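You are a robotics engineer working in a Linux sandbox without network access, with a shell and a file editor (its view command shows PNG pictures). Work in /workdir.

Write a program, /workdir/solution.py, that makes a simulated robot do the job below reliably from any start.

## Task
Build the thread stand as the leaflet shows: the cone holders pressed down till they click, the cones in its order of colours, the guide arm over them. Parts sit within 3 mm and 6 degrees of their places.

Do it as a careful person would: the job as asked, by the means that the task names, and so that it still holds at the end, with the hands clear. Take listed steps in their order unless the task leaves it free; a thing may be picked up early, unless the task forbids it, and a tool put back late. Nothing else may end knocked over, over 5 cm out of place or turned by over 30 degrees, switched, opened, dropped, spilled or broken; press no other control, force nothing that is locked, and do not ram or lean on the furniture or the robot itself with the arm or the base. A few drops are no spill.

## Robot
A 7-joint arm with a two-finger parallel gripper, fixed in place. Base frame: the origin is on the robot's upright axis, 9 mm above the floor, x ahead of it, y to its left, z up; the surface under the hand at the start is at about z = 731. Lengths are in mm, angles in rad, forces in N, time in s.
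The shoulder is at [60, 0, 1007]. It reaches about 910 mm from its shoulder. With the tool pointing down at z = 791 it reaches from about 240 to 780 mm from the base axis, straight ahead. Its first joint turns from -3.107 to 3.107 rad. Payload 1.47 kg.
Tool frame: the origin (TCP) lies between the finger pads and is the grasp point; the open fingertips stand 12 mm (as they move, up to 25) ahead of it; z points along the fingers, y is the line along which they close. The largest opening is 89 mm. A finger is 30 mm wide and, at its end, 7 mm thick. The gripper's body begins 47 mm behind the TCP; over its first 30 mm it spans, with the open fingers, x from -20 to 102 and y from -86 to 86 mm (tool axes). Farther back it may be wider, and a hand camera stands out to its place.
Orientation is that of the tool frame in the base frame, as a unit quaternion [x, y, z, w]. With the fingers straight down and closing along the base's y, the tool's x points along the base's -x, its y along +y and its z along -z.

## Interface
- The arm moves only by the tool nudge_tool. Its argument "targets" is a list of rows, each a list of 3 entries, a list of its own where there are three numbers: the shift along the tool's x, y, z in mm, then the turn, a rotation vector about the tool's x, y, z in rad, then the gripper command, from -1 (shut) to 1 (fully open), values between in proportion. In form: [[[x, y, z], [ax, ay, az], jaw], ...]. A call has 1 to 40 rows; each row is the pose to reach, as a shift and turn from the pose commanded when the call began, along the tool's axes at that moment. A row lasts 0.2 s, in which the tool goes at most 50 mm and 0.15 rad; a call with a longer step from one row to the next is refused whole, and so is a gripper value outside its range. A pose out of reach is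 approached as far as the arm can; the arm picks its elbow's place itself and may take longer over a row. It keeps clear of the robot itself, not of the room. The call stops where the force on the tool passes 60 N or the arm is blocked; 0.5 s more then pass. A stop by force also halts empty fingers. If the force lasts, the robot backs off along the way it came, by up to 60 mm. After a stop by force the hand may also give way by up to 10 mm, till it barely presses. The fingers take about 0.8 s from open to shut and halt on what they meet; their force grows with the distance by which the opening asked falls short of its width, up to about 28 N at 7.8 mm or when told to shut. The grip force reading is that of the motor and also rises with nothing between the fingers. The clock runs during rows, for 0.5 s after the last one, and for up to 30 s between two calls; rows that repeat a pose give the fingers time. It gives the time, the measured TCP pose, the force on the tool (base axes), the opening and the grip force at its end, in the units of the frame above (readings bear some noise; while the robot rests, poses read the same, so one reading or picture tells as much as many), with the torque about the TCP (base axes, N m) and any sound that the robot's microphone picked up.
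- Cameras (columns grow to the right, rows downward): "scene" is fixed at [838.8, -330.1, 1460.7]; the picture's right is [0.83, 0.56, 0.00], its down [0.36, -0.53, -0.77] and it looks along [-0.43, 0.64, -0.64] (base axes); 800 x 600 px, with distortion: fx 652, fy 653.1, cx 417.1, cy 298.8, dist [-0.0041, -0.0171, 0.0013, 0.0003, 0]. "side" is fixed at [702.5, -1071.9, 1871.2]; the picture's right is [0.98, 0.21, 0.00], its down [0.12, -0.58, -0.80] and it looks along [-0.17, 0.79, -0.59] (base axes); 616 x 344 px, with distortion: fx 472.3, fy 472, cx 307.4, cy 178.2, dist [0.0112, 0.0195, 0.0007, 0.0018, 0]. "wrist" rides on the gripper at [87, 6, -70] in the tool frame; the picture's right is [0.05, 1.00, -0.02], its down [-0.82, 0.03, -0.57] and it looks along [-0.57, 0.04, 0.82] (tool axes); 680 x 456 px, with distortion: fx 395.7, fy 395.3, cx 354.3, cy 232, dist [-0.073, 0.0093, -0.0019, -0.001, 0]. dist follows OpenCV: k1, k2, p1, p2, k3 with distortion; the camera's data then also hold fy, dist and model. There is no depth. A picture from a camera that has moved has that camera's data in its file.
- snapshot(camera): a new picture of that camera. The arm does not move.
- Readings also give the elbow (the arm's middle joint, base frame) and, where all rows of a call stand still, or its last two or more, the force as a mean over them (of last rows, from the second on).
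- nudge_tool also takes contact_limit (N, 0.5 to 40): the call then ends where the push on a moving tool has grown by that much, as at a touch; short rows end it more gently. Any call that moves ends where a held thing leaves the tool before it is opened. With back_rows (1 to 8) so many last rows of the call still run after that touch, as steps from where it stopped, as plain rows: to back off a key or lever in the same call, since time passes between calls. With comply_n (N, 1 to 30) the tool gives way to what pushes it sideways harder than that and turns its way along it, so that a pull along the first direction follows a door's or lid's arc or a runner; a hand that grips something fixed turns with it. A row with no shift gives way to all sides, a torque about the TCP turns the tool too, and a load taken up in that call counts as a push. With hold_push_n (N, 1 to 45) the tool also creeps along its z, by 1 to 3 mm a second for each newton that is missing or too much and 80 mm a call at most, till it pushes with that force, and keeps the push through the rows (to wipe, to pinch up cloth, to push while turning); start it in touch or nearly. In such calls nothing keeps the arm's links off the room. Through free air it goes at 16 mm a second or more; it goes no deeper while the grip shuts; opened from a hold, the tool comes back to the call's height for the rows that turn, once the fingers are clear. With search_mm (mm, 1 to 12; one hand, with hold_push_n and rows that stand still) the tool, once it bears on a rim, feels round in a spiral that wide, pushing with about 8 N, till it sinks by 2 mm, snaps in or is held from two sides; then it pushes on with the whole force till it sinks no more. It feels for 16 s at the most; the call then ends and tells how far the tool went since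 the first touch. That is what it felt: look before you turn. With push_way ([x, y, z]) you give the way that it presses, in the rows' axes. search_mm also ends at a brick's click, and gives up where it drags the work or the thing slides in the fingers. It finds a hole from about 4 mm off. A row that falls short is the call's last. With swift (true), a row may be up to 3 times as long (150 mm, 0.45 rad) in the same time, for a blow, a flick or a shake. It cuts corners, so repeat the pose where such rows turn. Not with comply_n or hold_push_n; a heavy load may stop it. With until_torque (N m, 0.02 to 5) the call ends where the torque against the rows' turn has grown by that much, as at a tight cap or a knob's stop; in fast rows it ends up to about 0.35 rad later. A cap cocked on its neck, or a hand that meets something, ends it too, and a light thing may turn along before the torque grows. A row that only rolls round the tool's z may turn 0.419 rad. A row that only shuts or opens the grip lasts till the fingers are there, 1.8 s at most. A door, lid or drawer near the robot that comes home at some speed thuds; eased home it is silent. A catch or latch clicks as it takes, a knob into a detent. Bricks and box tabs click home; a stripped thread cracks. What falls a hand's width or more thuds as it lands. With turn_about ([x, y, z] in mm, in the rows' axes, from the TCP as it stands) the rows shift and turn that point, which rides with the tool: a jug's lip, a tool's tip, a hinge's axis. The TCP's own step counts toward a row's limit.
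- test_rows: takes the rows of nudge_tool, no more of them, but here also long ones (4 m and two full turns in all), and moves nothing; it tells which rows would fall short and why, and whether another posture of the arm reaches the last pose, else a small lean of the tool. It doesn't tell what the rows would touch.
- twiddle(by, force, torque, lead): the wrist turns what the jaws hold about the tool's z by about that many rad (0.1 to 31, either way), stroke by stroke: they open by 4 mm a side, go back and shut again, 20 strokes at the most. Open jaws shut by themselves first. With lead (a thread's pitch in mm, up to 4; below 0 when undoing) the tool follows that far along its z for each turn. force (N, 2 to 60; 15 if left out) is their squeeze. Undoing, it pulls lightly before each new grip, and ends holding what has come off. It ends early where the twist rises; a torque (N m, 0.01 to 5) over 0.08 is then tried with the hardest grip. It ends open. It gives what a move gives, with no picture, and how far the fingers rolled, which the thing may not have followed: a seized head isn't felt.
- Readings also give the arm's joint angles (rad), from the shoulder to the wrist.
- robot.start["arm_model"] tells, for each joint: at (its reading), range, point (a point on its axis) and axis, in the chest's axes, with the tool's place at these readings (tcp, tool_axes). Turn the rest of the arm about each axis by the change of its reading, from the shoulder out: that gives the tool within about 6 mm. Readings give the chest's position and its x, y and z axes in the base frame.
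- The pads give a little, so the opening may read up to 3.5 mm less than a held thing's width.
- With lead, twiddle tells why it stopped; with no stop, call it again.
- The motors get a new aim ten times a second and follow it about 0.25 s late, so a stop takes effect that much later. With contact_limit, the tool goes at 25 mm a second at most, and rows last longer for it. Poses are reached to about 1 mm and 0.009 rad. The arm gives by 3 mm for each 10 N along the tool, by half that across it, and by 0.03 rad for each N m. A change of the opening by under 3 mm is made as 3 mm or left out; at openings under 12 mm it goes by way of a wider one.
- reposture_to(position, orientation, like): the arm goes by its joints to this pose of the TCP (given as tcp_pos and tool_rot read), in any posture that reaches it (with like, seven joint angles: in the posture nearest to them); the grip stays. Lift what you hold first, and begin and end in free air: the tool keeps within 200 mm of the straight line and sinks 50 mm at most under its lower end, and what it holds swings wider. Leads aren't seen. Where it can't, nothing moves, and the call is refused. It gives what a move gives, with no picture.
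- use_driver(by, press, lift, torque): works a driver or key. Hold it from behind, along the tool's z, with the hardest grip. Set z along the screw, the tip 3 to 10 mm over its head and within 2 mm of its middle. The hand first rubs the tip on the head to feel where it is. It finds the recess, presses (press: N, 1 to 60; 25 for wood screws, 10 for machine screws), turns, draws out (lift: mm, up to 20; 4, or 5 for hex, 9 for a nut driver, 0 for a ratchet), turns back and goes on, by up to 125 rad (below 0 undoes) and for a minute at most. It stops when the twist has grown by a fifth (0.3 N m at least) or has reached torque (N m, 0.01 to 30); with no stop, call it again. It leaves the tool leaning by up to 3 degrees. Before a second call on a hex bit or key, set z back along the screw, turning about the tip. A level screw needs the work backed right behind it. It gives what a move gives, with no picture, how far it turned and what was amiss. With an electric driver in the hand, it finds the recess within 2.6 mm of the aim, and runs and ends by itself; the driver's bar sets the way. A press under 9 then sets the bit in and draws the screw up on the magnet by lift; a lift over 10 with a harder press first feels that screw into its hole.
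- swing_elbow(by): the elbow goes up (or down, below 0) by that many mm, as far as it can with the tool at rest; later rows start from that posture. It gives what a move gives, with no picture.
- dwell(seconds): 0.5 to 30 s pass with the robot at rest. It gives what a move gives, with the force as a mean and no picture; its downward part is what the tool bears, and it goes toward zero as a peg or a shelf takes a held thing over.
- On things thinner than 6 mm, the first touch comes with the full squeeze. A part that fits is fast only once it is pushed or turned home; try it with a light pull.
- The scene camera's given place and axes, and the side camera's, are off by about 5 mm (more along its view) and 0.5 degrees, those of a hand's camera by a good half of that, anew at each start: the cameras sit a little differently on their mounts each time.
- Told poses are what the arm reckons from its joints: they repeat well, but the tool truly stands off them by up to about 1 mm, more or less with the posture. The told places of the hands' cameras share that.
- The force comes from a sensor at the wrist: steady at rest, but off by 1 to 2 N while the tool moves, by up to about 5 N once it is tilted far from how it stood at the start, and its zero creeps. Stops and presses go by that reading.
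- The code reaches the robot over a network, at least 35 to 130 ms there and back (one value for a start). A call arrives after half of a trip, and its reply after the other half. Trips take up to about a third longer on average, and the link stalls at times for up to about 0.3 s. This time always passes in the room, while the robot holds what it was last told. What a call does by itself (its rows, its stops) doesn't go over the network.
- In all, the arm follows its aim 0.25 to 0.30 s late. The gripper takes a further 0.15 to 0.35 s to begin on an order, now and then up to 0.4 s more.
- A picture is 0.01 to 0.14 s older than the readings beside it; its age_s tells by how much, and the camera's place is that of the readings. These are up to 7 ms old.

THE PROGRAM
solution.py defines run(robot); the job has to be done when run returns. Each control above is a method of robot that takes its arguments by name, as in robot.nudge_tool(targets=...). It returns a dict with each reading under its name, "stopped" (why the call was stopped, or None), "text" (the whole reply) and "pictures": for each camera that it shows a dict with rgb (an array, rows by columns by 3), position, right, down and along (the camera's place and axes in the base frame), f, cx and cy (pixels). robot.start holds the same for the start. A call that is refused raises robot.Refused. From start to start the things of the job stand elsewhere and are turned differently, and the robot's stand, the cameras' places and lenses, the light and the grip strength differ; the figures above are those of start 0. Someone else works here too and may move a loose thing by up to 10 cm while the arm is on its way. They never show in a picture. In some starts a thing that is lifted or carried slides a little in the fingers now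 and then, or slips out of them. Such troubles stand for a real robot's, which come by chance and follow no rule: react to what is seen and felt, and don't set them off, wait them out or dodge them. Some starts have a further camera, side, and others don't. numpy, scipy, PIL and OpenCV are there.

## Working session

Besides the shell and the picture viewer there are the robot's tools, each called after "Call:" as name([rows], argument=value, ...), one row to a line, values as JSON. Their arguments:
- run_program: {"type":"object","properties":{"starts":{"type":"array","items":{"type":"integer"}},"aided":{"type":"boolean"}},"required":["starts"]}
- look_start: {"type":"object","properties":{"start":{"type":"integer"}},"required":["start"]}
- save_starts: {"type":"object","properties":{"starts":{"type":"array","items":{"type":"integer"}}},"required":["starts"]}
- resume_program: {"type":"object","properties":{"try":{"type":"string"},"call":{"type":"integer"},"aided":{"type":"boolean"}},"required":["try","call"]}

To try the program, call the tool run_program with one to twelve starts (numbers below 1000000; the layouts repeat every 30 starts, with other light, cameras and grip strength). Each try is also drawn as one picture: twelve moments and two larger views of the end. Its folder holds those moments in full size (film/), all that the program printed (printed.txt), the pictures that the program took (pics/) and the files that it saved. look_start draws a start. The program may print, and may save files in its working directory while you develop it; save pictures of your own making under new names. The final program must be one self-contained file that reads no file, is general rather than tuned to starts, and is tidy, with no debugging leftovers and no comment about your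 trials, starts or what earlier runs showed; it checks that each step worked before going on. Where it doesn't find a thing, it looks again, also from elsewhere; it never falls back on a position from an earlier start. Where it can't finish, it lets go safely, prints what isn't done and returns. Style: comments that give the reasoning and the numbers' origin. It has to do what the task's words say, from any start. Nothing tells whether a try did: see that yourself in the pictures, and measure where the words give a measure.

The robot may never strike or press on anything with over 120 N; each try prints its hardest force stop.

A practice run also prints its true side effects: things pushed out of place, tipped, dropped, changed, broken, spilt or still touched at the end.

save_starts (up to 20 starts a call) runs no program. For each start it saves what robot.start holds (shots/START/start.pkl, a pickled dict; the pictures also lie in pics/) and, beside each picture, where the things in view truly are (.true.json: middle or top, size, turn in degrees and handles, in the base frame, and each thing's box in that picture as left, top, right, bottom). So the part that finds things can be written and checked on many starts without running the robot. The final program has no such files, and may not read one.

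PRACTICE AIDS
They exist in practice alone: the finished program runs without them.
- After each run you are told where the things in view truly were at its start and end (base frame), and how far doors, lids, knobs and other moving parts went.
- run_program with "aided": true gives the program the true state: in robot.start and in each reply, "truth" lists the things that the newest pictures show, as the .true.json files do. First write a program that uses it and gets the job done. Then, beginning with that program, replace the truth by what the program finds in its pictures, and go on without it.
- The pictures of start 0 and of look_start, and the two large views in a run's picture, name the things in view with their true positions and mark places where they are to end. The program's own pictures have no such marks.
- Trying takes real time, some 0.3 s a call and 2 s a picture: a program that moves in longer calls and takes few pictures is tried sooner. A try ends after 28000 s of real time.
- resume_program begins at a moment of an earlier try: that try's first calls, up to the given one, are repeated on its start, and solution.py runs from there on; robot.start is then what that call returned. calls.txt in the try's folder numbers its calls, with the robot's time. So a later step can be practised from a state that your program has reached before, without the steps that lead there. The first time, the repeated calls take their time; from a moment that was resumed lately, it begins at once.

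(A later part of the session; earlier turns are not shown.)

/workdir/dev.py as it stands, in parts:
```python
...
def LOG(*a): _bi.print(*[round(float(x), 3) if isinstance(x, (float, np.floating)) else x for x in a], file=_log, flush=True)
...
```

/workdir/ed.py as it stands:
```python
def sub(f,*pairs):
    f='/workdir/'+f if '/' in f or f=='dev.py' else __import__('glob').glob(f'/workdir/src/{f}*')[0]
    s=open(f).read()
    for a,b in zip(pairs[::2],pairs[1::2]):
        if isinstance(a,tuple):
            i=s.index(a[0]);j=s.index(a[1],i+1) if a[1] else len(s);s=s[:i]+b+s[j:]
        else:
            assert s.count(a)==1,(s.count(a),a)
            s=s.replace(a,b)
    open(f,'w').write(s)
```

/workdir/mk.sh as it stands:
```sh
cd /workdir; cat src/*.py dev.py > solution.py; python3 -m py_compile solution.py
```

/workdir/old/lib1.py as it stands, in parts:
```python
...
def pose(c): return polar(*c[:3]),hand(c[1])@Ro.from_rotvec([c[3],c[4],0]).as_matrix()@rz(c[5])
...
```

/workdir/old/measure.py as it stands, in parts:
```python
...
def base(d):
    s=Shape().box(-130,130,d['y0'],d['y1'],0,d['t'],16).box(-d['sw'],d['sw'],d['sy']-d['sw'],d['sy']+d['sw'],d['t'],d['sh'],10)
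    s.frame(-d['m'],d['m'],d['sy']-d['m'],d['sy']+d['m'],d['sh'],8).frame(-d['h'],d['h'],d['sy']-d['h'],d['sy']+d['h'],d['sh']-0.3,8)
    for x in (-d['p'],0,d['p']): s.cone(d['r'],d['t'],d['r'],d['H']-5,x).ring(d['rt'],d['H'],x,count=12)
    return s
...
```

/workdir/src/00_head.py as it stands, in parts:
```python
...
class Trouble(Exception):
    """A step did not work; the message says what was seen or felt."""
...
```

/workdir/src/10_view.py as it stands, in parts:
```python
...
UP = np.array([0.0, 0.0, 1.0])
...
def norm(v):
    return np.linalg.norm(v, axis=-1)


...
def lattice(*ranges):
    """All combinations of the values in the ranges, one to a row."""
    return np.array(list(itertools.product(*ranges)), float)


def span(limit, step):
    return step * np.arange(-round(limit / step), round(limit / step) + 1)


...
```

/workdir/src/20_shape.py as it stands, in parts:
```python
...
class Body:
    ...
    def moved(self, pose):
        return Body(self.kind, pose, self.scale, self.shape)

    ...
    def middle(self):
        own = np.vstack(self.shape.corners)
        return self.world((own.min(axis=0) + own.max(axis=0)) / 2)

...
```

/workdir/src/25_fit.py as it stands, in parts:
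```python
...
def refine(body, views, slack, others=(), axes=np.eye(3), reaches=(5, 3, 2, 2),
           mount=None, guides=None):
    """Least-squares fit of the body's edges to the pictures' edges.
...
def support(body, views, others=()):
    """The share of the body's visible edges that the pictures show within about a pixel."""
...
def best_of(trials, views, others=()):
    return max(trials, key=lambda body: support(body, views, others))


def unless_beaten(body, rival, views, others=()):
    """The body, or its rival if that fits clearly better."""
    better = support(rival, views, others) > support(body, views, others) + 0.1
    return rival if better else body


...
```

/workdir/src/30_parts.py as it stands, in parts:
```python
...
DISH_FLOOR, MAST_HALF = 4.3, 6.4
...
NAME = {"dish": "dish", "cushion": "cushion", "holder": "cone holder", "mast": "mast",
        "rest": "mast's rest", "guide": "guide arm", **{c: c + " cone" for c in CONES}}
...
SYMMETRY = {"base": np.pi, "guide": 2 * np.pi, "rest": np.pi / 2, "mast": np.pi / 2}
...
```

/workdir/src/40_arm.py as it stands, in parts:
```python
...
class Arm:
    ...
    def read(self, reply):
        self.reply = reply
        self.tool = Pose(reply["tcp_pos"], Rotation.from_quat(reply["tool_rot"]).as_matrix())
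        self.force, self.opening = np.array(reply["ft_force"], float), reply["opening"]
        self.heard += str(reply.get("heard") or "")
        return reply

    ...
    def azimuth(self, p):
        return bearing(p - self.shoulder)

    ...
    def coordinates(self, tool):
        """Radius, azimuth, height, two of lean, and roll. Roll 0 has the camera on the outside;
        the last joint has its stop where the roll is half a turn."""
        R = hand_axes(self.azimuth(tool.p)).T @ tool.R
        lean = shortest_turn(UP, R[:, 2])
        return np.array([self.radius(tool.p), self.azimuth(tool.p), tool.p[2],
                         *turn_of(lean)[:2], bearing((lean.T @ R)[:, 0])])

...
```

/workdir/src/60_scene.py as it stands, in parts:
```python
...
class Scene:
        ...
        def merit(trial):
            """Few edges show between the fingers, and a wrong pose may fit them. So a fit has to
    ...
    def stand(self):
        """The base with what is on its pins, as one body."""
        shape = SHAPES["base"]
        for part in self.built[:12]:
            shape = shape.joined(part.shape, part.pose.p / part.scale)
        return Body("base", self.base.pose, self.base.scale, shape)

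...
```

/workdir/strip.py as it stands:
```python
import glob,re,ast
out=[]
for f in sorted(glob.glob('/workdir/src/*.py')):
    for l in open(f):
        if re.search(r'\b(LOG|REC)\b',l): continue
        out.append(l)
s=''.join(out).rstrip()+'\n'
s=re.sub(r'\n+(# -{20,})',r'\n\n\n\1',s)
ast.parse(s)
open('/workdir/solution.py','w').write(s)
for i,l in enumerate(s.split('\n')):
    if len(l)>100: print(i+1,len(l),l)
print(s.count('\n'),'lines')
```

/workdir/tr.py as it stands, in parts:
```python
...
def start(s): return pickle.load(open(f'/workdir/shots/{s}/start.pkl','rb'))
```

```bash
cd /workdir && python3 - <<'E'
from ed import sub
sub('00','"""Build the thread stand: dishes, cushions, holders, cones, mast, guide arm."""','''"""Build the thread stand in the leaflet's order: dishes, cushions, holders, cones, mast, guide arm.

The wrist camera surveys the bench. Parts are found by their paint, then measured by fitting a
model's edges to the pictures. The base serves as the target for calibrating the camera, and the
cones' order is read from the leaflet.

Each part is measured again before it is taken, and once more in the fingers, in one picture with
the stand. It is put on by touch and then looked at in its place; a holder also has to be heard to
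click. What slips or has been moved is sought afresh and taken up as it lies.

Lengths are in mm, angles in rad, forces in N.
"""''')
sub('30','''    return np.clip(np.median(values[light > np.percentile(light, 98) - 1e-3, 0]) - tint[0], 0.085, 0.2)''',
'''    brightest = values[light > np.percentile(light, 98) - 1e-3]
    return np.clip(np.median(brightest[:, 0]) - tint[0], 0.085, 0.2)''')
sub('40','''        like = [float(self.azimuth(goal.p)), 0.0, 0.0, 1.8, 0.0, 1.2, self.coordinates(goal)[5].item()]
        try:
            self.read(self.robot.reposture_to(position=goal.p.tolist(), like=like,
                                              orientation=Rotation.from_matrix(goal.R).as_quat().tolist()))
''','''        _, azimuth, *_, roll = self.coordinates(goal).tolist()
        orientation = Rotation.from_matrix(goal.R).as_quat().tolist()
        try:
            self.read(self.robot.reposture_to(position=goal.p.tolist(), orientation=orientation,
                                              like=[azimuth, 0.0, 0.0, 1.8, 0.0, 1.2, roll]))
''')
sub('50','''    lights = [cv2.morphologyEx(np.log(cv2.GaussianBlur(v.rgb[..., 0].astype(np.float32), (0, 0), 1.5)
                                      + 6), cv2.MORPH_CLOSE, np.ones((15, 15))) for v in views]
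''','''    reds = [cv2.GaussianBlur(v.rgb[..., 0].astype(np.float32), (0, 0), 1.5) for v in views]
    lights = [cv2.morphologyEx(np.log(red + 6), cv2.MORPH_CLOSE, np.ones((15, 15))) for red in reds]
''','''    if warmth[navy] > 0.06 or min(warmth[[rust, gold]]) < 0.12 or inks[gold, 1] < inks[rust, 1] + 0.07:
''','''    if (warmth[navy] > 0.06 or min(warmth[[rust, gold]]) < 0.12
            or inks[gold, 1] < inks[rust, 1] + 0.07):
''','''    mast = best_of([refine(b, views, [2, 2, 0, 0, 0, 0.2, 0], others) for b in trials], views, others)
''','''    trials = [refine(b, views, [2, 2, 0, 0, 0, 0.2, 0], others) for b in trials]
    mast = best_of(trials, views, others)  # LOG
''','''support(mast, views, others))
    return mast
''','''support(mast, views, others))
    return best_of(trials, views, others)
''','''    points = mast.pose.p + lattice(MAST_HALF * mast.scale + steps, span(4, 1)) @ [np.cross(UP, across),
                                                                           across]
''','''    grid = lattice(MAST_HALF * mast.scale + steps, span(4, 1))
    points = mast.pose.p + grid @ [np.cross(UP, across), across]
''','''    return best_of([refine(b, [view], [0.5, 0.5, 0.5, 0.02, 0.02, 0.05, 0], others) for b in trials],
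                   [view], others)
''','''    slack = [0.5, 0.5, 0.5, 0.02, 0.02, 0.05, 0]
    return best_of([refine(b, [view], slack, others) for b in trials], [view], others)
''')
sub('60','''        return part.pose.tilt < 0.06 and part.pose.p[2] < self.floor + 2 + 10 * (part.kind == "mast")
''','''        height = part.pose.p[2] - self.floor
        return part.pose.tilt < 0.06 and height < (12 if part.kind == "mast" else 2)
''','''            if support(over, [view], others) > max(fit + (0.2 if over.pose.tilt > 1.6 else -0.2), 0.5):
''','''            handicap = 0.2 if over.pose.tilt > 1.6 else -0.2
            if support(over, [view], others) > max(fit + handicap, 0.5):
''','''            raise Trouble(f"the picture doesn't show the {NAME[part.kind]} as it was thought to lie")
''','''            raise Trouble("the picture doesn't show it as it was thought to lie")
''','''            slack = [loose, 1, 3, 0.003 + swings[-1] / 20, swings[-1] / 4, 0.02 * (body.kind in SYMMETRY), 0]
''','''            slack = [loose, 1, 3,
                     0.003 + swings[-1] / 20, swings[-1] / 4, 0.02 * (body.kind in SYMMETRY), 0]
''','''            odd = 0.05 * abs(sideways) + max(0.05 * up, -(0.03 if hangs else 0.01) * up) + 1.5 * swing
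''','''            slide = max(0.05 * up, -(0.03 if hangs else 0.01) * up)
            odd = 0.05 * abs(sideways) + slide + 1.5 * swing
''','''            self.base = self.base.moved(unless_beaten(self.stand(), best_of(trials, views), views).pose)
''','''            stand = unless_beaten(self.stand(), best_of(trials, views), views)
            self.base = self.base.moved(stand.pose)
''','''            shifts, slack = lattice(span(6, 1.5), span(6, 1.5), heights), [2, 2, 3, .04, .04, .04, 0]
''','''            shifts = lattice(span(6, 1.5), span(6, 1.5), heights)
            slack = [2, 2, 3, 0.04, 0.04, 0.04, 0]
''')
sub('70','''        bows = bows[np.abs(bows).sum(axis=1) <= bool(scene.held) * norm((end.p - start.p)[:2]) / 1.5]
        best = (np.inf, [], [])
        for bow in bows:
''','''        widest = norm((end.p - start.p)[:2]) / 1.5 if scene.held else 0
        best = (np.inf, [], [])
        for bow in bows[np.abs(bows).sum(axis=1) <= widest]:
''','''        merit = np.minimum(free, need + 70) - 0.1 * norm(spots - part.middle()) - 1e3 * (free < need)
''','''        merit = np.minimum(free, need + 70) - 0.1 * norm(spots - part.middle())
        merit[free < need] -= 1000
''')
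sub('80','''        for spin, lean, height in ((0, 0.45, 230), (1.5, 0.15, 200), (0, 0, 160), (-1.5, 0.15, 200),
                                   (1.0, 0.3, 300), (-1.0, 0.3, 300), (0.4, 0.2, 320), (0, 0.5, 330)):
''','''        for spin, lean, height in ((0, 0.45, 230), (1.5, 0.15, 200), (0, 0, 160), (-1.5, 0.15, 200),
                                   (1, 0.3, 300), (-1, 0.3, 300), (0.4, 0.2, 320), (0, 0.5, 330)):
''')
E
python3 strip.py; sh mk.sh; echo built
```

```text
2351 lines
built
```

Call:
run_program(starts=[157,158,159,160,161,162,163,164,165,166])

```text
start 157: the program ran to its end; ended at 948 s after 418 calls; force stops 0; side effects: none; picture: runs/041_start157/film.png
truly, at the start (base frame, mm): spool dish middle [296.0, 77.0, 750.0], turned -80.0 degrees; spool cushion middle [348.0, 211.0, 750.0], turned -3.0 degrees; gold topstitch cone middle [582.0, -423.0, 799.0], turned -14.0 degrees; spool dish middle [358.0, 327.0, 750.0], turned -129.0 degrees; spool cushion middle [467.0, 470.0, 750.0], turned 69.0 degrees; rust topstitch cone middle [487.0, -386.0, 799.0], turned 98.0 degrees; spool dish middle [464.0, 287.0, 750.0], turned 107.0 degrees; spool cushion middle [386.0, 113.0, 750.0], turned 84.0 degrees; navy topstitch cone middle [427.0, -242.0, 799.0], turned -72.0 degrees; square mast middle [503.0, -259.0, 879.0], turned 118.0 degrees; thread guide arm middle [602.0, 233.0, 760.0], turned -153.0 degrees; cone holder middle [337.0, -62.0, 766.0], turned 20.0 degrees; cone holder middle [350.0, -361.0, 766.0], turned -110.0 degrees; cone holder middle [369.0, -155.0, 766.0], turned -11.0 degrees; thread stand base middle [498.0, -2.0, 792.0], turned -99.0 degrees
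truly, at the end (base frame, mm): spool dish middle [492.0, 92.0, 764.0], turned 161.0 degrees; spool cushion middle [462.0, -88.0, 768.0], turned -159.0 degrees; gold topstitch cone middle [491.0, 93.0, 827.0], turned -79.0 degrees; spool dish middle [477.0, 2.0, 764.0], turned 85.0 degrees; spool cushion middle [477.0, 2.0, 768.0], turned -87.0 degrees; rust topstitch cone middle [715.0, -273.0, 770.0], turned 8.0 degrees; spool dish middle [462.0, -88.0, 764.0], turned -25.0 degrees; spool cushion middle [492.0, 92.0, 768.0], turned -40.0 degrees; navy topstitch cone middle [427.0, -242.0, 799.0], turned -72.0 degrees; square mast middle [503.0, -259.0, 879.0], turned 118.0 degrees; thread guide arm middle [602.0, 233.0, 760.0], turned -153.0 degrees; cone holder middle [461.0, -88.0, 794.0], turned -97.0 degrees; cone holder middle [491.0, 91.0, 794.0], turned -159.0 degrees; cone holder middle [476.0, 2.0, 794.0], turned -99.0 degrees; mast rest middle [529.0, -257.0, 763.0], turned -63.0 degrees
rust cone: it slipped out of the fingers
rust cone: it slipped out of the fingers
Stopped: it can't be brought to its seat. Not mounted: rust cone, navy cone, mast, guide arm.

start 158: the program ran to its end; ended at 1124 s after 453 calls; force stops 0; side effects: none; picture: runs/041_start158/film.png
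truly, at the start (base frame, mm): spool dish middle [386.0, 334.0, 739.0], turned -134.0 degrees; spool cushion middle [432.0, 153.0, 739.0], turned 13.0 degrees; gold topstitch cone middle [287.0, -433.0, 786.0], turned 81.0 degrees; spool dish middle [309.0, 32.0, 739.0], turned -169.0 degrees; spool cushion middle [558.0, 81.0, 739.0], turned 63.0 degrees; rust topstitch cone middle [314.0, -167.0, 786.0], turned 59.0 degrees; spool dish middle [384.0, 469.0, 739.0], turned 88.0 degrees; spool cushion middle [295.0, 254.0, 739.0], turned -86.0 degrees; navy topstitch cone middle [335.0, -306.0, 786.0], turned 49.0 degrees; square mast middle [466.0, -322.0, 861.0], turned 97.0 degrees; thread guide arm middle [575.0, 321.0, 749.0], turned -24.0 degrees; cone holder middle [350.0, -235.0, 754.0], turned 106.0 degrees; cone holder middle [366.0, -436.0, 754.0], turned -117.0 degrees; cone holder middle [578.0, -433.0, 754.0], turned -55.0 degrees; thread stand base middle [474.0, -88.0, 779.0], turned -86.0 degrees; mast rest middle [471.0, -300.0, 751.0], turned -82.0 degrees
truly, at the end (base frame, mm): spool dish middle [452.0, -90.0, 753.0], turned 62.0 degrees; spool cushion middle [452.0, -89.0, 756.0], turned -122.0 degrees; gold topstitch cone middle [446.0, -4.0, 812.0], turned 58.0 degrees; spool dish middle [459.0, -175.0, 753.0], turned -117.0 degrees; spool cushion middle [460.0, -175.0, 756.0], turned -58.0 degrees; rust topstitch cone middle [453.0, -89.0, 812.0], turned 6.0 degrees; spool dish middle [446.0, -4.0, 753.0], turned -53.0 degrees; spool cushion middle [446.0, -4.0, 756.0], turned 139.0 degrees; navy topstitch cone middle [460.0, -175.0, 812.0], turned 12.0 degrees; square mast middle [509.0, -85.0, 866.0], turned 4.0 degrees; thread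 guide arm middle [479.0, -88.0, 974.0], turned -86.0 degrees; cone holder middle [453.0, -90.0, 781.0], turned 73.0 degrees; cone holder middle [446.0, -4.0, 781.0], turned -158.0 degrees; cone holder middle [459.0, -175.0, 781.0], turned 137.0 degrees; thread stand base middle [474.0, -88.0, 779.0], turned -86.0 degrees; thread stand leaflet middle [792.0, -88.0, 867.0], turned -94.0 degrees
dish: it slipped out of the fingers
dish: it slipped out of the fingers
dish: it slipped out of the fingers
cushion: the picture doesn't show it as it was thought to lie
cone holder: it slipped out of the fingers
The thread stand is built.

start 159: the program ran to its end; ended at 618 s after 270 calls; force stops 0; side effects: none; picture: runs/041_start159/film.png
truly, at the start (base frame, mm): spool dish middle [589.0, 172.0, 749.0], turned 135.0 degrees; spool cushion middle [663.0, 211.0, 749.0], turned 157.0 degrees; gold topstitch cone middle [312.0, -418.0, 796.0], turned 30.0 degrees; spool dish middle [720.0, 280.0, 749.0], turned -131.0 degrees; spool cushion middle [427.0, -97.0, 749.0], turned -28.0 degrees; rust topstitch cone middle [583.0, -377.0, 796.0], turned 58.0 degrees; spool dish middle [486.0, -21.0, 749.0], turned -149.0 degrees; spool cushion middle [871.0, 192.0, 749.0], turned 78.0 degrees; navy topstitch cone middle [396.0, -204.0, 796.0], turned 55.0 degrees; square mast middle [447.0, -426.0, 872.0], turned 165.0 degrees; thread guide arm middle [679.0, 16.0, 759.0], turned -16.0 degrees; cone holder middle [218.0, -375.0, 764.0], turned -146.0 degrees; cone holder middle [545.0, -562.0, 764.0], turned -103.0 degrees; cone holder middle [327.0, -286.0, 764.0], turned -123.0 degrees
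truly, at the end (base frame, mm): spool dish middle [558.0, -133.0, 763.0], turned -4.0 degrees; spool cushion middle [558.0, -134.0, 766.0], turned 13.0 degrees; gold topstitch cone middle [557.0, -133.0, 823.0], turned -33.0 degrees; spool dish middle [465.0, -282.0, 763.0], turned 83.0 degrees; spool cushion middle [512.0, -208.0, 766.0], turned -150.0 degrees; rust topstitch cone middle [512.0, -208.0, 823.0], turned -28.0 degrees; spool dish middle [511.0, -207.0, 763.0], turned 94.0 degrees; spool cushion middle [465.0, -282.0, 766.0], turned -61.0 degrees; navy topstitch cone middle [466.0, -281.0, 823.0], turned -35.0 degrees; square mast middle [560.0, -238.0, 878.0], turned 58.0 degrees; thread guide arm middle [533.0, -221.0, 988.0], turned -122.0 degrees; cone holder middle [511.0, -207.0, 791.0], turned 160.0 degrees; cone holder middle [465.0, -281.0, 791.0], turned 124.0 degrees; cone holder middle [557.0, -134.0, 791.0], turned 165.0 degrees; thread stand base middle [529.0, -219.0, 789.0], turned -122.0 degrees; thread stand leaflet middle [820.0, -388.0, 876.0], turned -126.0 degrees
The thread stand is built.

start 160: the program ran to its end; ended at 768 s after 446 calls; force stops 0; side effects: ts cone0 on the floor; picture: runs/041_start160/film.png
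truly, at the start (base frame, mm): spool dish middle [432.0, 614.0, 736.0], turned -154.0 degrees; spool cushion middle [283.0, 361.0, 735.0], turned -16.0 degrees; gold topstitch cone middle [174.0, 427.0, 786.0], turned 74.0 degrees; spool dish middle [16.0, 694.0, 736.0], turned 41.0 degrees; spool cushion middle [556.0, 522.0, 735.0], turned -21.0 degrees; rust topstitch cone middle [680.0, 125.0, 786.0], turned -160.0 degrees; spool dish middle [138.0, 539.0, 736.0], turned 169.0 degrees; spool cushion middle [-49.0, 613.0, 735.0], turned -121.0 degrees; navy topstitch cone middle [440.0, 203.0, 786.0], turned 72.0 degrees; square mast middle [699.0, 447.0, 867.0], turned 121.0 degrees; thread guide arm middle [161.0, 755.0, 746.0], turned 23.0 degrees; cone holder middle [525.0, 95.0, 752.0], turned 173.0 degrees; cone holder middle [532.0, 225.0, 752.0], turned 162.0 degrees; cone holder middle [367.0, 318.0, 752.0], turned 168.0 degrees
truly, at the end (base frame, mm): spool dish middle [455.0, 392.0, 750.0], turned 89.0 degrees; spool cushion middle [378.0, 443.0, 754.0], turned -156.0 degrees; gold topstitch cone middle [-110.0, 708.0, 16.0], turned 139.0 degrees; spool dish middle [378.0, 444.0, 750.0], turned -115.0 degrees; spool cushion middle [456.0, 391.0, 754.0], turned -120.0 degrees; rust topstitch cone middle [680.0, 125.0, 786.0], turned -160.0 degrees; spool dish middle [302.0, 496.0, 750.0], turned 89.0 degrees; spool cushion middle [302.0, 496.0, 754.0], turned 84.0 degrees; navy topstitch cone middle [440.0, 203.0, 786.0], turned 72.0 degrees; square mast middle [699.0, 447.0, 867.0], turned 121.0 degrees; thread guide arm middle [161.0, 755.0, 746.0], turned 23.0 degrees; cone holder middle [302.0, 496.0, 781.0], turned 124.0 degrees; cone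 holder middle [379.0, 444.0, 781.0], turned 101.0 degrees; cone holder middle [456.0, 391.0, 781.0], turned 121.0 degrees
dish: it slipped out of the fingers
gold cone: it slipped out of the fingers
gold cone: no picture shows it
gold cone: no picture shows it
gold cone: no picture shows it
gold cone: no picture shows it
gold cone: no picture shows it
gold cone: no picture shows it
gold cone: no picture shows it
gold cone: no picture shows it
gold cone: no picture shows it
gold cone: no picture shows it
gold cone: no picture shows it
Stopped: no picture shows it. Not mounted: gold cone, rust cone, navy cone, mast, guide arm.

start 161: the program ran to its end; ended at 643 s after 276 calls; force stops 0; side effects: none; picture: runs/041_start161/film.png
truly, at the start (base frame, mm): spool dish middle [401.0, 33.0, 738.0], turned -69.0 degrees; spool cushion middle [429.0, 235.0, 738.0], turned 88.0 degrees; gold topstitch cone middle [460.0, -463.0, 788.0], turned -147.0 degrees; spool dish middle [410.0, 317.0, 738.0], turned 27.0 degrees; spool cushion middle [412.0, 138.0, 738.0], turned 52.0 degrees; rust topstitch cone middle [739.0, -203.0, 788.0], turned -133.0 degrees; spool dish middle [523.0, 220.0, 738.0], turned -138.0 degrees; spool cushion middle [610.0, 452.0, 738.0], turned -129.0 degrees; navy topstitch cone middle [433.0, -262.0, 788.0], turned 65.0 degrees; square mast middle [544.0, -303.0, 870.0], turned -105.0 degrees; thread guide arm middle [687.0, 157.0, 749.0], turned 101.0 degrees; cone holder middle [405.0, -91.0, 754.0], turned -82.0 degrees; cone holder middle [677.0, -347.0, 754.0], turned -41.0 degrees; cone holder middle [435.0, -378.0, 754.0], turned 160.0 degrees; mast rest middle [545.0, -281.0, 751.0], turned -98.0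 degrees; thread stand base middle [551.0, -56.0, 781.0], turned -112.0 degrees
truly, at the end (base frame, mm): spool dish middle [531.0, -46.0, 753.0], turned 174.0 degrees; spool cushion middle [495.0, -133.0, 756.0], turned -49.0 degrees; gold topstitch cone middle [565.0, 40.0, 817.0], turned 150.0 degrees; spool dish middle [496.0, -134.0, 753.0], turned -139.0 degrees; spool cushion middle [565.0, 39.0, 756.0], turned -82.0 degrees; rust topstitch cone middle [531.0, -47.0, 817.0], turned 132.0 degrees; spool dish middle [565.0, 40.0, 753.0], turned 87.0 degrees; spool cushion middle [530.0, -47.0, 756.0], turned 84.0 degrees; navy topstitch cone middle [497.0, -133.0, 817.0], turned 1.0 degrees; square mast middle [588.0, -70.0, 877.0], turned 158.0 degrees; thread guide arm middle [557.0, -57.0, 994.0], turned -112.0 degrees; cone holder middle [565.0, 40.0, 783.0], turned -134.0 degrees; cone holder middle [496.0, -133.0, 783.0], turned -39.0 degrees; cone holder middle [530.0, -47.0, 784.0], turned 79.0 degrees; thread stand base middle [552.0, -55.0, 781.0], turned -112.0 degrees; mast rest middle [545.0, -281.0, 751.0], turned -98.0 degrees
The thread stand is built.

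start 162: the program ran to its end; ended at 614 s after 278 calls; force stops 0; side effects: none; picture: runs/041_start162/film.png
truly, at the start (base frame, mm): spool dish middle [410.0, 208.0, 744.0], turned -144.0 degrees; spool cushion middle [195.0, 507.0, 743.0], turned 96.0 degrees; gold topstitch cone middle [299.0, 342.0, 790.0], turned -134.0 degrees; spool dish middle [33.0, 706.0, 744.0], turned -87.0 degrees; spool cushion middle [169.0, 703.0, 743.0], turned 49.0 degrees; rust topstitch cone middle [831.0, 213.0, 790.0], turned -84.0 degrees; spool dish middle [137.0, 383.0, 744.0], turned -27.0 degrees; spool cushion middle [60.0, 605.0, 743.0], turned -109.0 degrees; navy topstitch cone middle [691.0, 295.0, 790.0], turned 144.0 degrees; square mast middle [660.0, 171.0, 865.0], turned 95.0 degrees; thread guide arm middle [289.0, 591.0, 753.0], turned -72.0 degrees; cone holder middle [738.0, -18.0, 759.0], turned -38.0 degrees; cone holder middle [651.0, 18.0, 759.0], turned -24.0 degrees; cone holder middle [575.0, 25.0, 759.0], turned -140.0 degrees; thread stand base middle [481.0, 350.0, 783.0], turned -46.0 degrees; mast rest middle [660.0, 171.0, 756.0], turned -76.0 degrees
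truly, at the end (base frame, mm): spool dish middle [525.0, 275.0, 757.0], turned 140.0 degrees; spool cushion middle [406.0, 398.0, 760.0], turned -37.0 degrees; gold topstitch cone middle [408.0, 399.0, 816.0], turned 125.0 degrees; spool dish middle [466.0, 336.0, 757.0], turned 135.0 degrees; spool cushion middle [526.0, 274.0, 760.0], turned -92.0 degrees; rust topstitch cone middle [467.0, 337.0, 816.0], turned -42.0 degrees; spool dish middle [406.0, 398.0, 757.0], turned -151.0 degrees; spool cushion middle [466.0, 336.0, 760.0], turned 130.0 degrees; navy topstitch cone middle [525.0, 275.0, 816.0], turned 72.0 degrees; square mast middle [506.0, 375.0, 871.0], turned 44.0 degrees; thread guide arm middle [484.0, 354.0, 978.0], turned -46.0 degrees; cone holder middle [466.0, 336.0, 785.0], turned -80.0 degrees; cone holder middle [407.0, 398.0, 785.0], turned -70.0 degrees; cone holder middle [525.0, 274.0, 785.0], turned 170.0 degrees; thread stand base middle [481.0, 351.0, 783.0], turned -46.0 degrees; thread stand leaflet middle [576.0, 669.0, 871.0], turned -46.0 degrees
The thread stand is built.

start 163: the program ran to its end; ended at 606 s after 271 calls; force stops 0; side effects: none; picture: runs/041_start163/film.png
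truly, at the start (base frame, mm): spool dish middle [314.0, 407.0, 739.0], turned 159.0 degrees; spool cushion middle [469.0, 420.0, 739.0], turned 177.0 degrees; gold topstitch cone middle [341.0, -128.0, 784.0], turned 133.0 degrees; spool dish middle [451.0, 177.0, 739.0], turned 73.0 degrees; spool cushion middle [327.0, 94.0, 739.0], turned -29.0 degrees; rust topstitch cone middle [412.0, -315.0, 784.0], turned 132.0 degrees; spool dish middle [676.0, 35.0, 739.0], turned -144.0 degrees; spool cushion middle [548.0, 233.0, 739.0], turned -150.0 degrees; navy topstitch cone middle [378.0, -58.0, 784.0], turned -90.0 degrees; square mast middle [526.0, -246.0, 857.0], turned 79.0 degrees; thread guide arm middle [688.0, 231.0, 748.0], turned -117.0 degrees; cone holder middle [667.0, -294.0, 753.0], turned 82.0 degrees; cone holder middle [628.0, -94.0, 753.0], turned 94.0 degrees; cone holder middle [320.0, -473.0, 753.0], turned 113.0 degrees; mast rest middle [526.0, -246.0, 751.0], turned -101.0 degrees; thread stand base middle [510.0, -19.0, 778.0], turned -92.0 degrees
truly, at the end (base frame, mm): spool dish middle [493.0, 66.0, 752.0], turned 9.0 degrees; spool cushion middle [488.0, -101.0, 755.0], turned 47.0 degrees; gold topstitch cone middle [493.0, 66.0, 810.0], turned 110.0 degrees; spool dish middle [490.0, -18.0, 752.0], turned -58.0 degrees; spool cushion middle [490.0, -17.0, 755.0], turned -121.0 degrees; rust topstitch cone middle [490.0, -19.0, 810.0], turned 83.0 degrees; spool dish middle [488.0, -101.0, 752.0], turned 73.0 degrees; spool cushion middle [492.0, 66.0, 755.0], turned 90.0 degrees; navy topstitch cone middle [488.0, -102.0, 810.0], turned -171.0 degrees; square mast middle [545.0, -20.0, 863.0], turned -2.0 degrees; thread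 guide arm middle [515.0, -19.0, 968.0], turned -92.0 degrees; cone holder middle [487.0, -102.0, 780.0], turned 21.0 degrees; cone holder middle [492.0, 66.0, 779.0], turned 17.0 degrees; cone holder middle [490.0, -18.0, 779.0], turned 82.0 degrees; thread stand base middle [510.0, -19.0, 778.0], turned -92.0 degrees
The thread stand is built.

start 164: the program ran to its end; ended at 686 s after 306 calls; force stops 0; side effects: none; picture: runs/041_start164/film.png
truly, at the start (base frame, mm): spool dish middle [5.0, 585.0, 753.0], turned -32.0 degrees; spool cushion middle [-26.0, 644.0, 752.0], turned -102.0 degrees; gold topstitch cone middle [583.0, 146.0, 798.0], turned 46.0 degrees; spool dish middle [128.0, 622.0, 753.0], turned 12.0 degrees; spool cushion middle [256.0, 552.0, 752.0], turned 58.0 degrees; rust topstitch cone middle [563.0, 461.0, 798.0], turned 36.0 degrees; spool dish middle [100.0, 472.0, 753.0], turned 12.0 degrees; spool cushion middle [274.0, 361.0, 752.0], turned 90.0 degrees; navy topstitch cone middle [486.0, 529.0, 798.0], turned 144.0 degrees; square mast middle [645.0, 368.0, 873.0], turned 79.0 degrees; thread guide arm middle [213.0, 728.0, 762.0], turned -23.0 degrees; cone holder middle [619.0, 257.0, 767.0], turned -128.0 degrees; cone holder middle [449.0, 243.0, 767.0], turned 56.0 degrees; cone holder middle [642.0, 11.0, 767.0], turned 44.0 degrees; thread stand base middle [398.0, 423.0, 792.0], turned -58.0 degrees
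truly, at the end (base frame, mm): spool dish middle [425.0, 341.0, 766.0], turned 179.0 degrees; spool cushion middle [335.0, 482.0, 769.0], turned 108.0 degrees; gold topstitch cone middle [336.0, 484.0, 825.0], turned -35.0 degrees; spool dish middle [380.0, 412.0, 766.0], turned -130.0 degrees; spool cushion middle [425.0, 340.0, 769.0], turned -111.0 degrees; rust topstitch cone middle [381.0, 413.0, 825.0], turned -65.0 degrees; spool dish middle [335.0, 483.0, 766.0], turned -131.0 degrees; spool cushion middle [380.0, 412.0, 769.0], turned -29.0 degrees; navy topstitch cone middle [426.0, 341.0, 825.0], turned 35.0 degrees; square mast middle [428.0, 442.0, 878.0], turned 32.0 degrees; thread guide arm middle [402.0, 425.0, 985.0], turned -58.0 degrees; cone holder middle [380.0, 412.0, 794.0], turned 145.0 degrees; cone holder middle [335.0, 483.0, 794.0], turned -32.0 degrees; cone holder middle [425.0, 340.0, 794.0], turned -34.0 degrees; thread stand base middle [398.0, 423.0, 792.0], turned -58.0 degrees
dish: the picture doesn't show it as it was thought to lie
cone holder: it slipped out of the fingers
The thread stand is built.

start 165: the program ran to its end; ended at 654 s after 289 calls; force stops 0; side effects: none; picture: runs/041_start165/film.png
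truly, at the start (base frame, mm): spool dish middle [378.0, 202.0, 740.0], turned 173.0 degrees; spool cushion middle [408.0, 412.0, 739.0], turned -138.0 degrees; gold topstitch cone middle [433.0, -215.0, 789.0], turned -11.0 degrees; spool dish middle [497.0, 228.0, 740.0], turned 2.0 degrees; spool cushion middle [643.0, 174.0, 739.0], turned -101.0 degrees; rust topstitch cone middle [520.0, -220.0, 789.0], turned -22.0 degrees; spool dish middle [353.0, 86.0, 740.0], turned -117.0 degrees; spool cushion middle [309.0, 394.0, 739.0], turned 110.0 degrees; navy topstitch cone middle [664.0, -93.0, 789.0], turned -51.0 degrees; square mast middle [617.0, -205.0, 870.0], turned -67.0 degrees; thread guide arm middle [579.0, 338.0, 750.0], turned -74.0 degrees; cone holder middle [399.0, -351.0, 756.0], turned -54.0 degrees; cone holder middle [391.0, -13.0, 756.0], turned 176.0 degrees; cone holder middle [724.0, -308.0, 756.0], turned 110.0 degrees; thread stand base middle [523.0, 18.0, 782.0], turned -82.0 degrees
truly, at the end (base frame, mm): spool dish middle [500.0, 14.0, 754.0], turned 60.0 degrees; spool cushion middle [501.0, 15.0, 758.0], turned 84.0 degrees; gold topstitch cone middle [488.0, 105.0, 818.0], turned -65.0 degrees; spool dish middle [487.0, 106.0, 754.0], turned -108.0 degrees; spool cushion middle [514.0, -76.0, 758.0], turned 151.0 degrees; rust topstitch cone middle [501.0, 14.0, 818.0], turned -78.0 degrees; spool dish middle [513.0, -76.0, 754.0], turned 176.0 degrees; spool cushion middle [489.0, 106.0, 758.0], turned -37.0 degrees; navy topstitch cone middle [513.0, -77.0, 818.0], turned -125.0 degrees; square mast middle [561.0, 23.0, 876.0], turned -82.0 degrees; thread guide arm middle [528.0, 18.0, 992.0], turned -82.0 degrees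; cone holder middle [488.0, 106.0, 785.0], turned -104.0 degrees; cone holder middle [500.0, 15.0, 784.0], turned 125.0 degrees; cone holder middle [513.0, -76.0, 785.0], turned -11.0 degrees; thread stand base middle [523.0, 18.0, 782.0], turned -82.0 degrees; thread stand leaflet middle [839.0, 75.0, 867.0], turned -87.0 degrees
cone holder: it slipped out of the fingers
The thread stand is built.

start 166: the program ran to its end; ended at 17 s after 13 calls; force stops 0; side effects: none; picture: runs/041_start166/film.png
truly, at the start (base frame, mm): spool dish middle [447.0, 554.0, 739.0], turned 52.0 degrees; spool cushion middle [205.0, 561.0, 738.0], turned 123.0 degrees; gold topstitch cone middle [561.0, 496.0, 785.0], turned 104.0 degrees; spool dish middle [18.0, 664.0, 739.0], turned 101.0 degrees; spool cushion middle [305.0, 335.0, 738.0], turned -58.0 degrees; rust topstitch cone middle [771.0, 111.0, 785.0], turned -89.0 degrees; spool dish middle [151.0, 479.0, 739.0], turned -118.0 degrees; spool cushion middle [208.0, 380.0, 738.0], turned -92.0 degrees; navy topstitch cone middle [690.0, 304.0, 785.0], turned -68.0 degrees; square mast middle [568.0, 279.0, 859.0], turned -127.0 degrees; thread guide arm middle [156.0, 717.0, 748.0], turned -11.0 degrees; cone holder middle [674.0, 235.0, 753.0], turned 37.0 degrees; cone holder middle [525.0, 130.0, 753.0], turned -147.0 degrees; cone holder middle [405.0, 163.0, 753.0], turned -96.0 degrees; thread stand base middle [387.0, 440.0, 778.0], turned -50.0 degrees; mast rest middle [568.0, 279.0, 751.0], turned -42.0 degrees
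truly, at the end (base frame, mm): spool dish middle [447.0, 554.0, 739.0], turned 52.0 degrees; spool cushion middle [205.0, 561.0, 738.0], turned 123.0 degrees; gold topstitch cone middle [561.0, 496.0, 785.0], turned 104.0 degrees; spool dish middle [18.0, 664.0, 739.0], turned 101.0 degrees; spool cushion middle [305.0, 335.0, 738.0], turned -58.0 degrees; rust topstitch cone middle [771.0, 111.0, 785.0], turned -89.0 degrees; spool dish middle [151.0, 479.0, 739.0], turned -118.0 degrees; spool cushion middle [208.0, 380.0, 738.0], turned -92.0 degrees; navy topstitch cone middle [690.0, 304.0, 785.0], turned -68.0 degrees; square mast middle [568.0, 279.0, 859.0], turned -127.0 degrees; thread guide arm middle [156.0, 717.0, 748.0], turned -11.0 degrees; cone holder middle [674.0, 235.0, 753.0], turned 37.0 degrees; cone holder middle [525.0, 130.0, 753.0], turned -147.0 degrees; cone holder middle [405.0, 163.0, 753.0], turned -96.0 degrees
Stopped: the arm fell short of its goal. Not mounted: dish, dish, dish, cushion, cushion, cushion, cone holder, cone holder, cone holder, gold cone, rust cone, navy cone, mast, guide arm.
```

```bash
cd /workdir && cut -c1-190 runs/041_start166/log.txt | head -40; grep -n -E "=====|PRINT|ANEW|GRASP|GRIP|set_down" runs/041_start157/log.txt | sed -n '/rust 0/,$p' | grep -v "VIEW\|travel\|let_go" | cut -c1-150 | head -70
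```

```text
    0.0  [ 400.6  353.4 1058.3] F [0. 0. 0.] op 88.8 0.0 q3 0.0/0.0 1298  
    2.0 glide<shift<rise<overview<surv [ 400.6  353.  1130. ] F [-0.1  0.  -0.1] op 88.8 0.0 q3 0.0/-0.0 1296  
    5.5 repose<overview<survey [ 554.8   78.8 1280.4] F [-0.3  0.   0. ] op 88.8 0.1 q3 -0.0/-0.0 1304  
  VIEW 0 overview<survey
    7.7 repose<overview<survey [ 422.2  251.1 1280. ] F [-0.5  0.   0.2] op 88.8 0.1 q3 0.0/0.0 1296  
  VIEW 1 overview<survey
    9.2 repose<overview<survey [ 266.3  365.5 1280.2] F [-0.4 -0.1  0.2] op 88.8 0.1 q3 0.0/0.0 1291  
  VIEW 2 overview<survey
    10.6 repose<overview<survey [  87.2  438.6 1280.7] F [-0.6 -0.5  0.3] op 88.8 0.1 q3 0.0/0.0 1295  
  VIEW 3 overview<survey
REFUSED
    14.0 glide<repose<overview<survey [-112.9  465.2 1279.4] F [ 0.1 -0.5  0.3] op 88.8 0.0 q3 -0.5/-0.2 1300 {'out of reach, approached as far as the arm can': "row 8 (row 8: the arm would 
    16.2 glide<repose<overview<survey [  18.9  459.3 1280. ] F [-0.4 -0.1  0.3] op 88.8 0.1 q3 -0.5/-0.4 1291  
      miss [-0.74  1.09 -0.47]
PRINT Stopped: the arm fell short of its goal. Not mounted: dish, dish, dish, cushion, cushion, cushion, cone holder, cone holder, cone holder, gold cone, rust cone, navy cone, mast, guide a
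    17.4 grip<withdraw [  18.7  459.3 1280.4] F [-0.6 -0.4  0.1] op 88.8 0.1 q3 -0.5/-0.4 1291  
real 11.95 cpu 0.681
390:===== rust 0
395:GRASP rust [576.54  -0.74 831.17   0.     0.     0.  ] 0.0 64.775
402:GRIP 46.652 47.2 27.9
405:PRINT rust cone: it slipped out of the fingers
428:ANEW rust (array([ 488.34, -386.69,  799.72]), 0.0)
433:GRASP rust [577.61  -0.73 831.17   0.     0.    -0.  ] 0.0 64.775
440:GRIP 46.68 47.2 27.3
443:PRINT rust cone: it slipped out of the fingers
466:ANEW rust (array([ 742.57, -209.74,  769.91]), 1.6707963267948966)
471:GRASP rust [728.2   -0.28 780.18   0.09   0.12  -0.6 ] 2.102 64.775
478:GRIP 46.775 49.0 27.9
486:    548.6 lower<set_down<mount [ 717.9 -289.4  780.1] F [ 0.1 -0.4  0.5] op 49.0 27.4 q3 -0.4/0.2 1092  stopped in row 11: the force on the tool c
508:ANEW rust (array([ 717.83, -271.78,  769.91]), 1.6707963267948966)
513:GRASP rust [720.6   -0.41 780.94  -0.13   0.08   1.04] 1.419 64.775
520:GRIP 46.775 48.2 27.8
528:    586.2 lower<set_down<mount [ 716.7 -290.4  781. ] F [-0.1 -0.2  0.7] op 48.2 27.6 q3 -0.3/0.2 1095  stopped in row 11: the force on the tool c
550:ANEW rust (array([ 716.01, -272.75,  769.91]), 1.6707963267948966)
555:GRASP rust [719.72  -0.42 781.07  -0.13   0.08   1.03] 1.417 64.775
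562:GRIP 46.775 47.5 27.1
569:    620.9 lower<set_down<mount [ 717.8 -290.3  781.1] F [ 0.  -0.2  1.1] op 47.5 27.9 q3 -0.3/0.2 1092  
590:ANEW rust (array([ 713.18, -272.59,  769.91]), 1.6707963267948966)
595:GRASP rust [717.08  -0.42 781.04  -0.13   0.08   1.03] 1.414 64.775
602:GRIP 46.775 47.9 27.8
609:    657.0 lower<set_down<mount [ 717.3 -290.4  781.1] F [ 0.2 -0.1 -0.1] op 47.9 27.6 q3 -0.2/0.1 1097  stopped in row 12: the force on the tool c
631:ANEW rust (array([ 706.81, -274.28,  769.91]), 1.6707963267948966)
636:GRASP rust [712.4   -0.42 781.02  -0.13   0.08   1.  ] 1.398 64.775
643:GRIP 46.775 48.2 28.1
650:    691.8 lower<set_down<mount [ 716.9 -290.4  780.9] F [ 0.5 -0.2  0.3] op 48.2 27.6 q3 -0.2/0.1 1097  
676:ANEW rust (array([ 712.59, -272.98,  769.91]), 1.6707963267948966)
681:GRASP rust [716.82  -0.42 780.77  -0.13   0.08   1.02] 1.41 64.775
688:GRIP 46.775 47.5 28.3
695:    747.6 lower<set_down<mount [ 716.6 -290.7  781.6] F [ 0.   0.1 -1. ] op 47.5 27.4 q3 -0.2/0.1 1096  
717:ANEW rust (array([ 713.85, -273.05,  769.91]), 1.6707963267948966)
722:GRASP rust [717.82  -0.42 780.78  -0.13   0.08   1.02] 1.408 64.775
729:GRIP 46.775 47.2 28.0
736:    783.3 lower<set_down<mount [ 717.3 -290.4  782.1] F [ 0.3  0.  -0.7] op 47.2 28.2 q3 -0.3/0.1 1092  
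762:ANEW rust (array([ 714.7 , -273.18,  769.91]), 1.6707963267948966)
767:GRASP rust [718.82  -0.42 781.05  -0.13   0.08   1.02] 1.411 64.775
774:GRIP 46.775 47.2 27.3
781:    838.7 lower<set_down<mount [ 717.3 -290.9  781.5] F [0.1 0.1 0.5] op 47.2 28.0 q3 -0.3/0.2 1094  
808:ANEW rust (array([ 714.51, -273.09,  769.91]), 1.6707963267948966)
813:GRASP rust [718.63  -0.42 780.98  -0.13   0.08   1.02] 1.412 64.775
820:GRIP 46.775 47.2 28.0
827:    894.9 lower<set_down<mount [ 717.9 -290.1  781.8] F [0.  0.2 0.7] op 47.2 28.3 q3 -0.4/0.3 1092  
849:ANEW rust (array([ 715.47, -272.69,  769.91]), 1.6707963267948966)
854:GRASP rust [718.99  -0.41 780.92  -0.13   0.08   1.03] 1.413 64.775
861:GRIP 46.775 47.2 27.3
868:    930.9 lower<set_down<mount [ 717.2 -290.3  781.7] F [0.1 0.1 0.4] op 47.2 27.8 q3 -0.3/0.2 1094  
889:ANEW rust (array([ 714.92, -273.33,  769.91]), 1.6707963267948966)
890:PRINT Stopped: it can't be brought to its seat. Not mounted: rust cone, navy cone, mast, guide arm.
```

```bash
cd /workdir && sed -n '/===== gold/,$p' runs/041_start160/log.txt | cut -c1-200 | head -24
```

```text
===== gold -1
ROUTE 156 146
    452.2 glide<travel<pick<mount [172.7 427.9 911.9] F [ 0.  -0.4 -0.4] op 88.9 0.1 q3 -0.1/-0.0 1301  
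  VIEW 56 pick<mount
SIGHT gold [172.83 428.06 731.28] [-0.15  0.12  0.  ] yaw 0.0 tilt 0.0 sup 0.847 col 0.714
GRASP gold [442.61   1.31 818.42   0.     0.     0.  ] 0.0 65.831
ROUTE 156 141
    455.0 glide<travel<pick<mount [172.8 427.  882.3] F [ 0.1 -0.4 -0.3] op 66.0 0.1 q3 -0.1/0.0 1299  
    458.2 lower<pick<mount [173.1 427.7 817.9] F [ 0.2 -0.6 -0.3] op 66.0 0.1 q3 -0.2/0.0 1289  
  VIEW 57 pick<mount
SIGHT gold [172.88 428.09 731.28] [0.06 0.03 0.  ] yaw 0.0 tilt 0.0 sup 0.592 col 0.918
    460.5 grip<shut_on<pick<mount [173.1 427.7 818.2] F [ 0.3 -0.4 -0.3] op 48.9 27.9 q3 -0.2/0.0 1289  
GRIP 48.018 48.9 27.9
ROUTE 140 91
    462.9 glide<travel<line_up<thread<in [174.6 501.6 897.1] F [ 0.2 -0.5  0. ] op 20.8 2.0 q3 -0.2/0.0 1281 {'heard': 'thud'} stopped in row 8: the held thing left the tool; the 
PRINT gold cone: it slipped out of the fingers
    465.1 grip<recover<mount [174.9 501.5 897. ] F [ 0.1 -0.6 -0.3] op 60.1 0.2 q3 -0.2/0.0 1281 {'heard': 'thud, thud, thud'} 
    466.9 glide<lift_clear<recover<mount [175.  501.7 932.1] F [ 0.1 -0.6 -0.4] op 60.1 0.0 q3 -0.2/0.0 1284  
ROUTE 301 237
    470.2 glide<travel<views_of<seek<rec [  80.8  444.4 1061.6] F [ 0.2 -0.4 -0.3] op 88.9 0.1 q3 -0.1/-0.1 1287  
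  VIEW 58 views_of<seek<recover<mount
ROUTE 301 301
    472.5 glide<travel<views_of<seek<rec [ 220.9  398.9 1061.7] F [ 0.1 -0.6 -0.5] op 88.9 0.1 q3 -0.2/-0.2 1277  
  VIEW 59 views_of<seek<recover<mount
```

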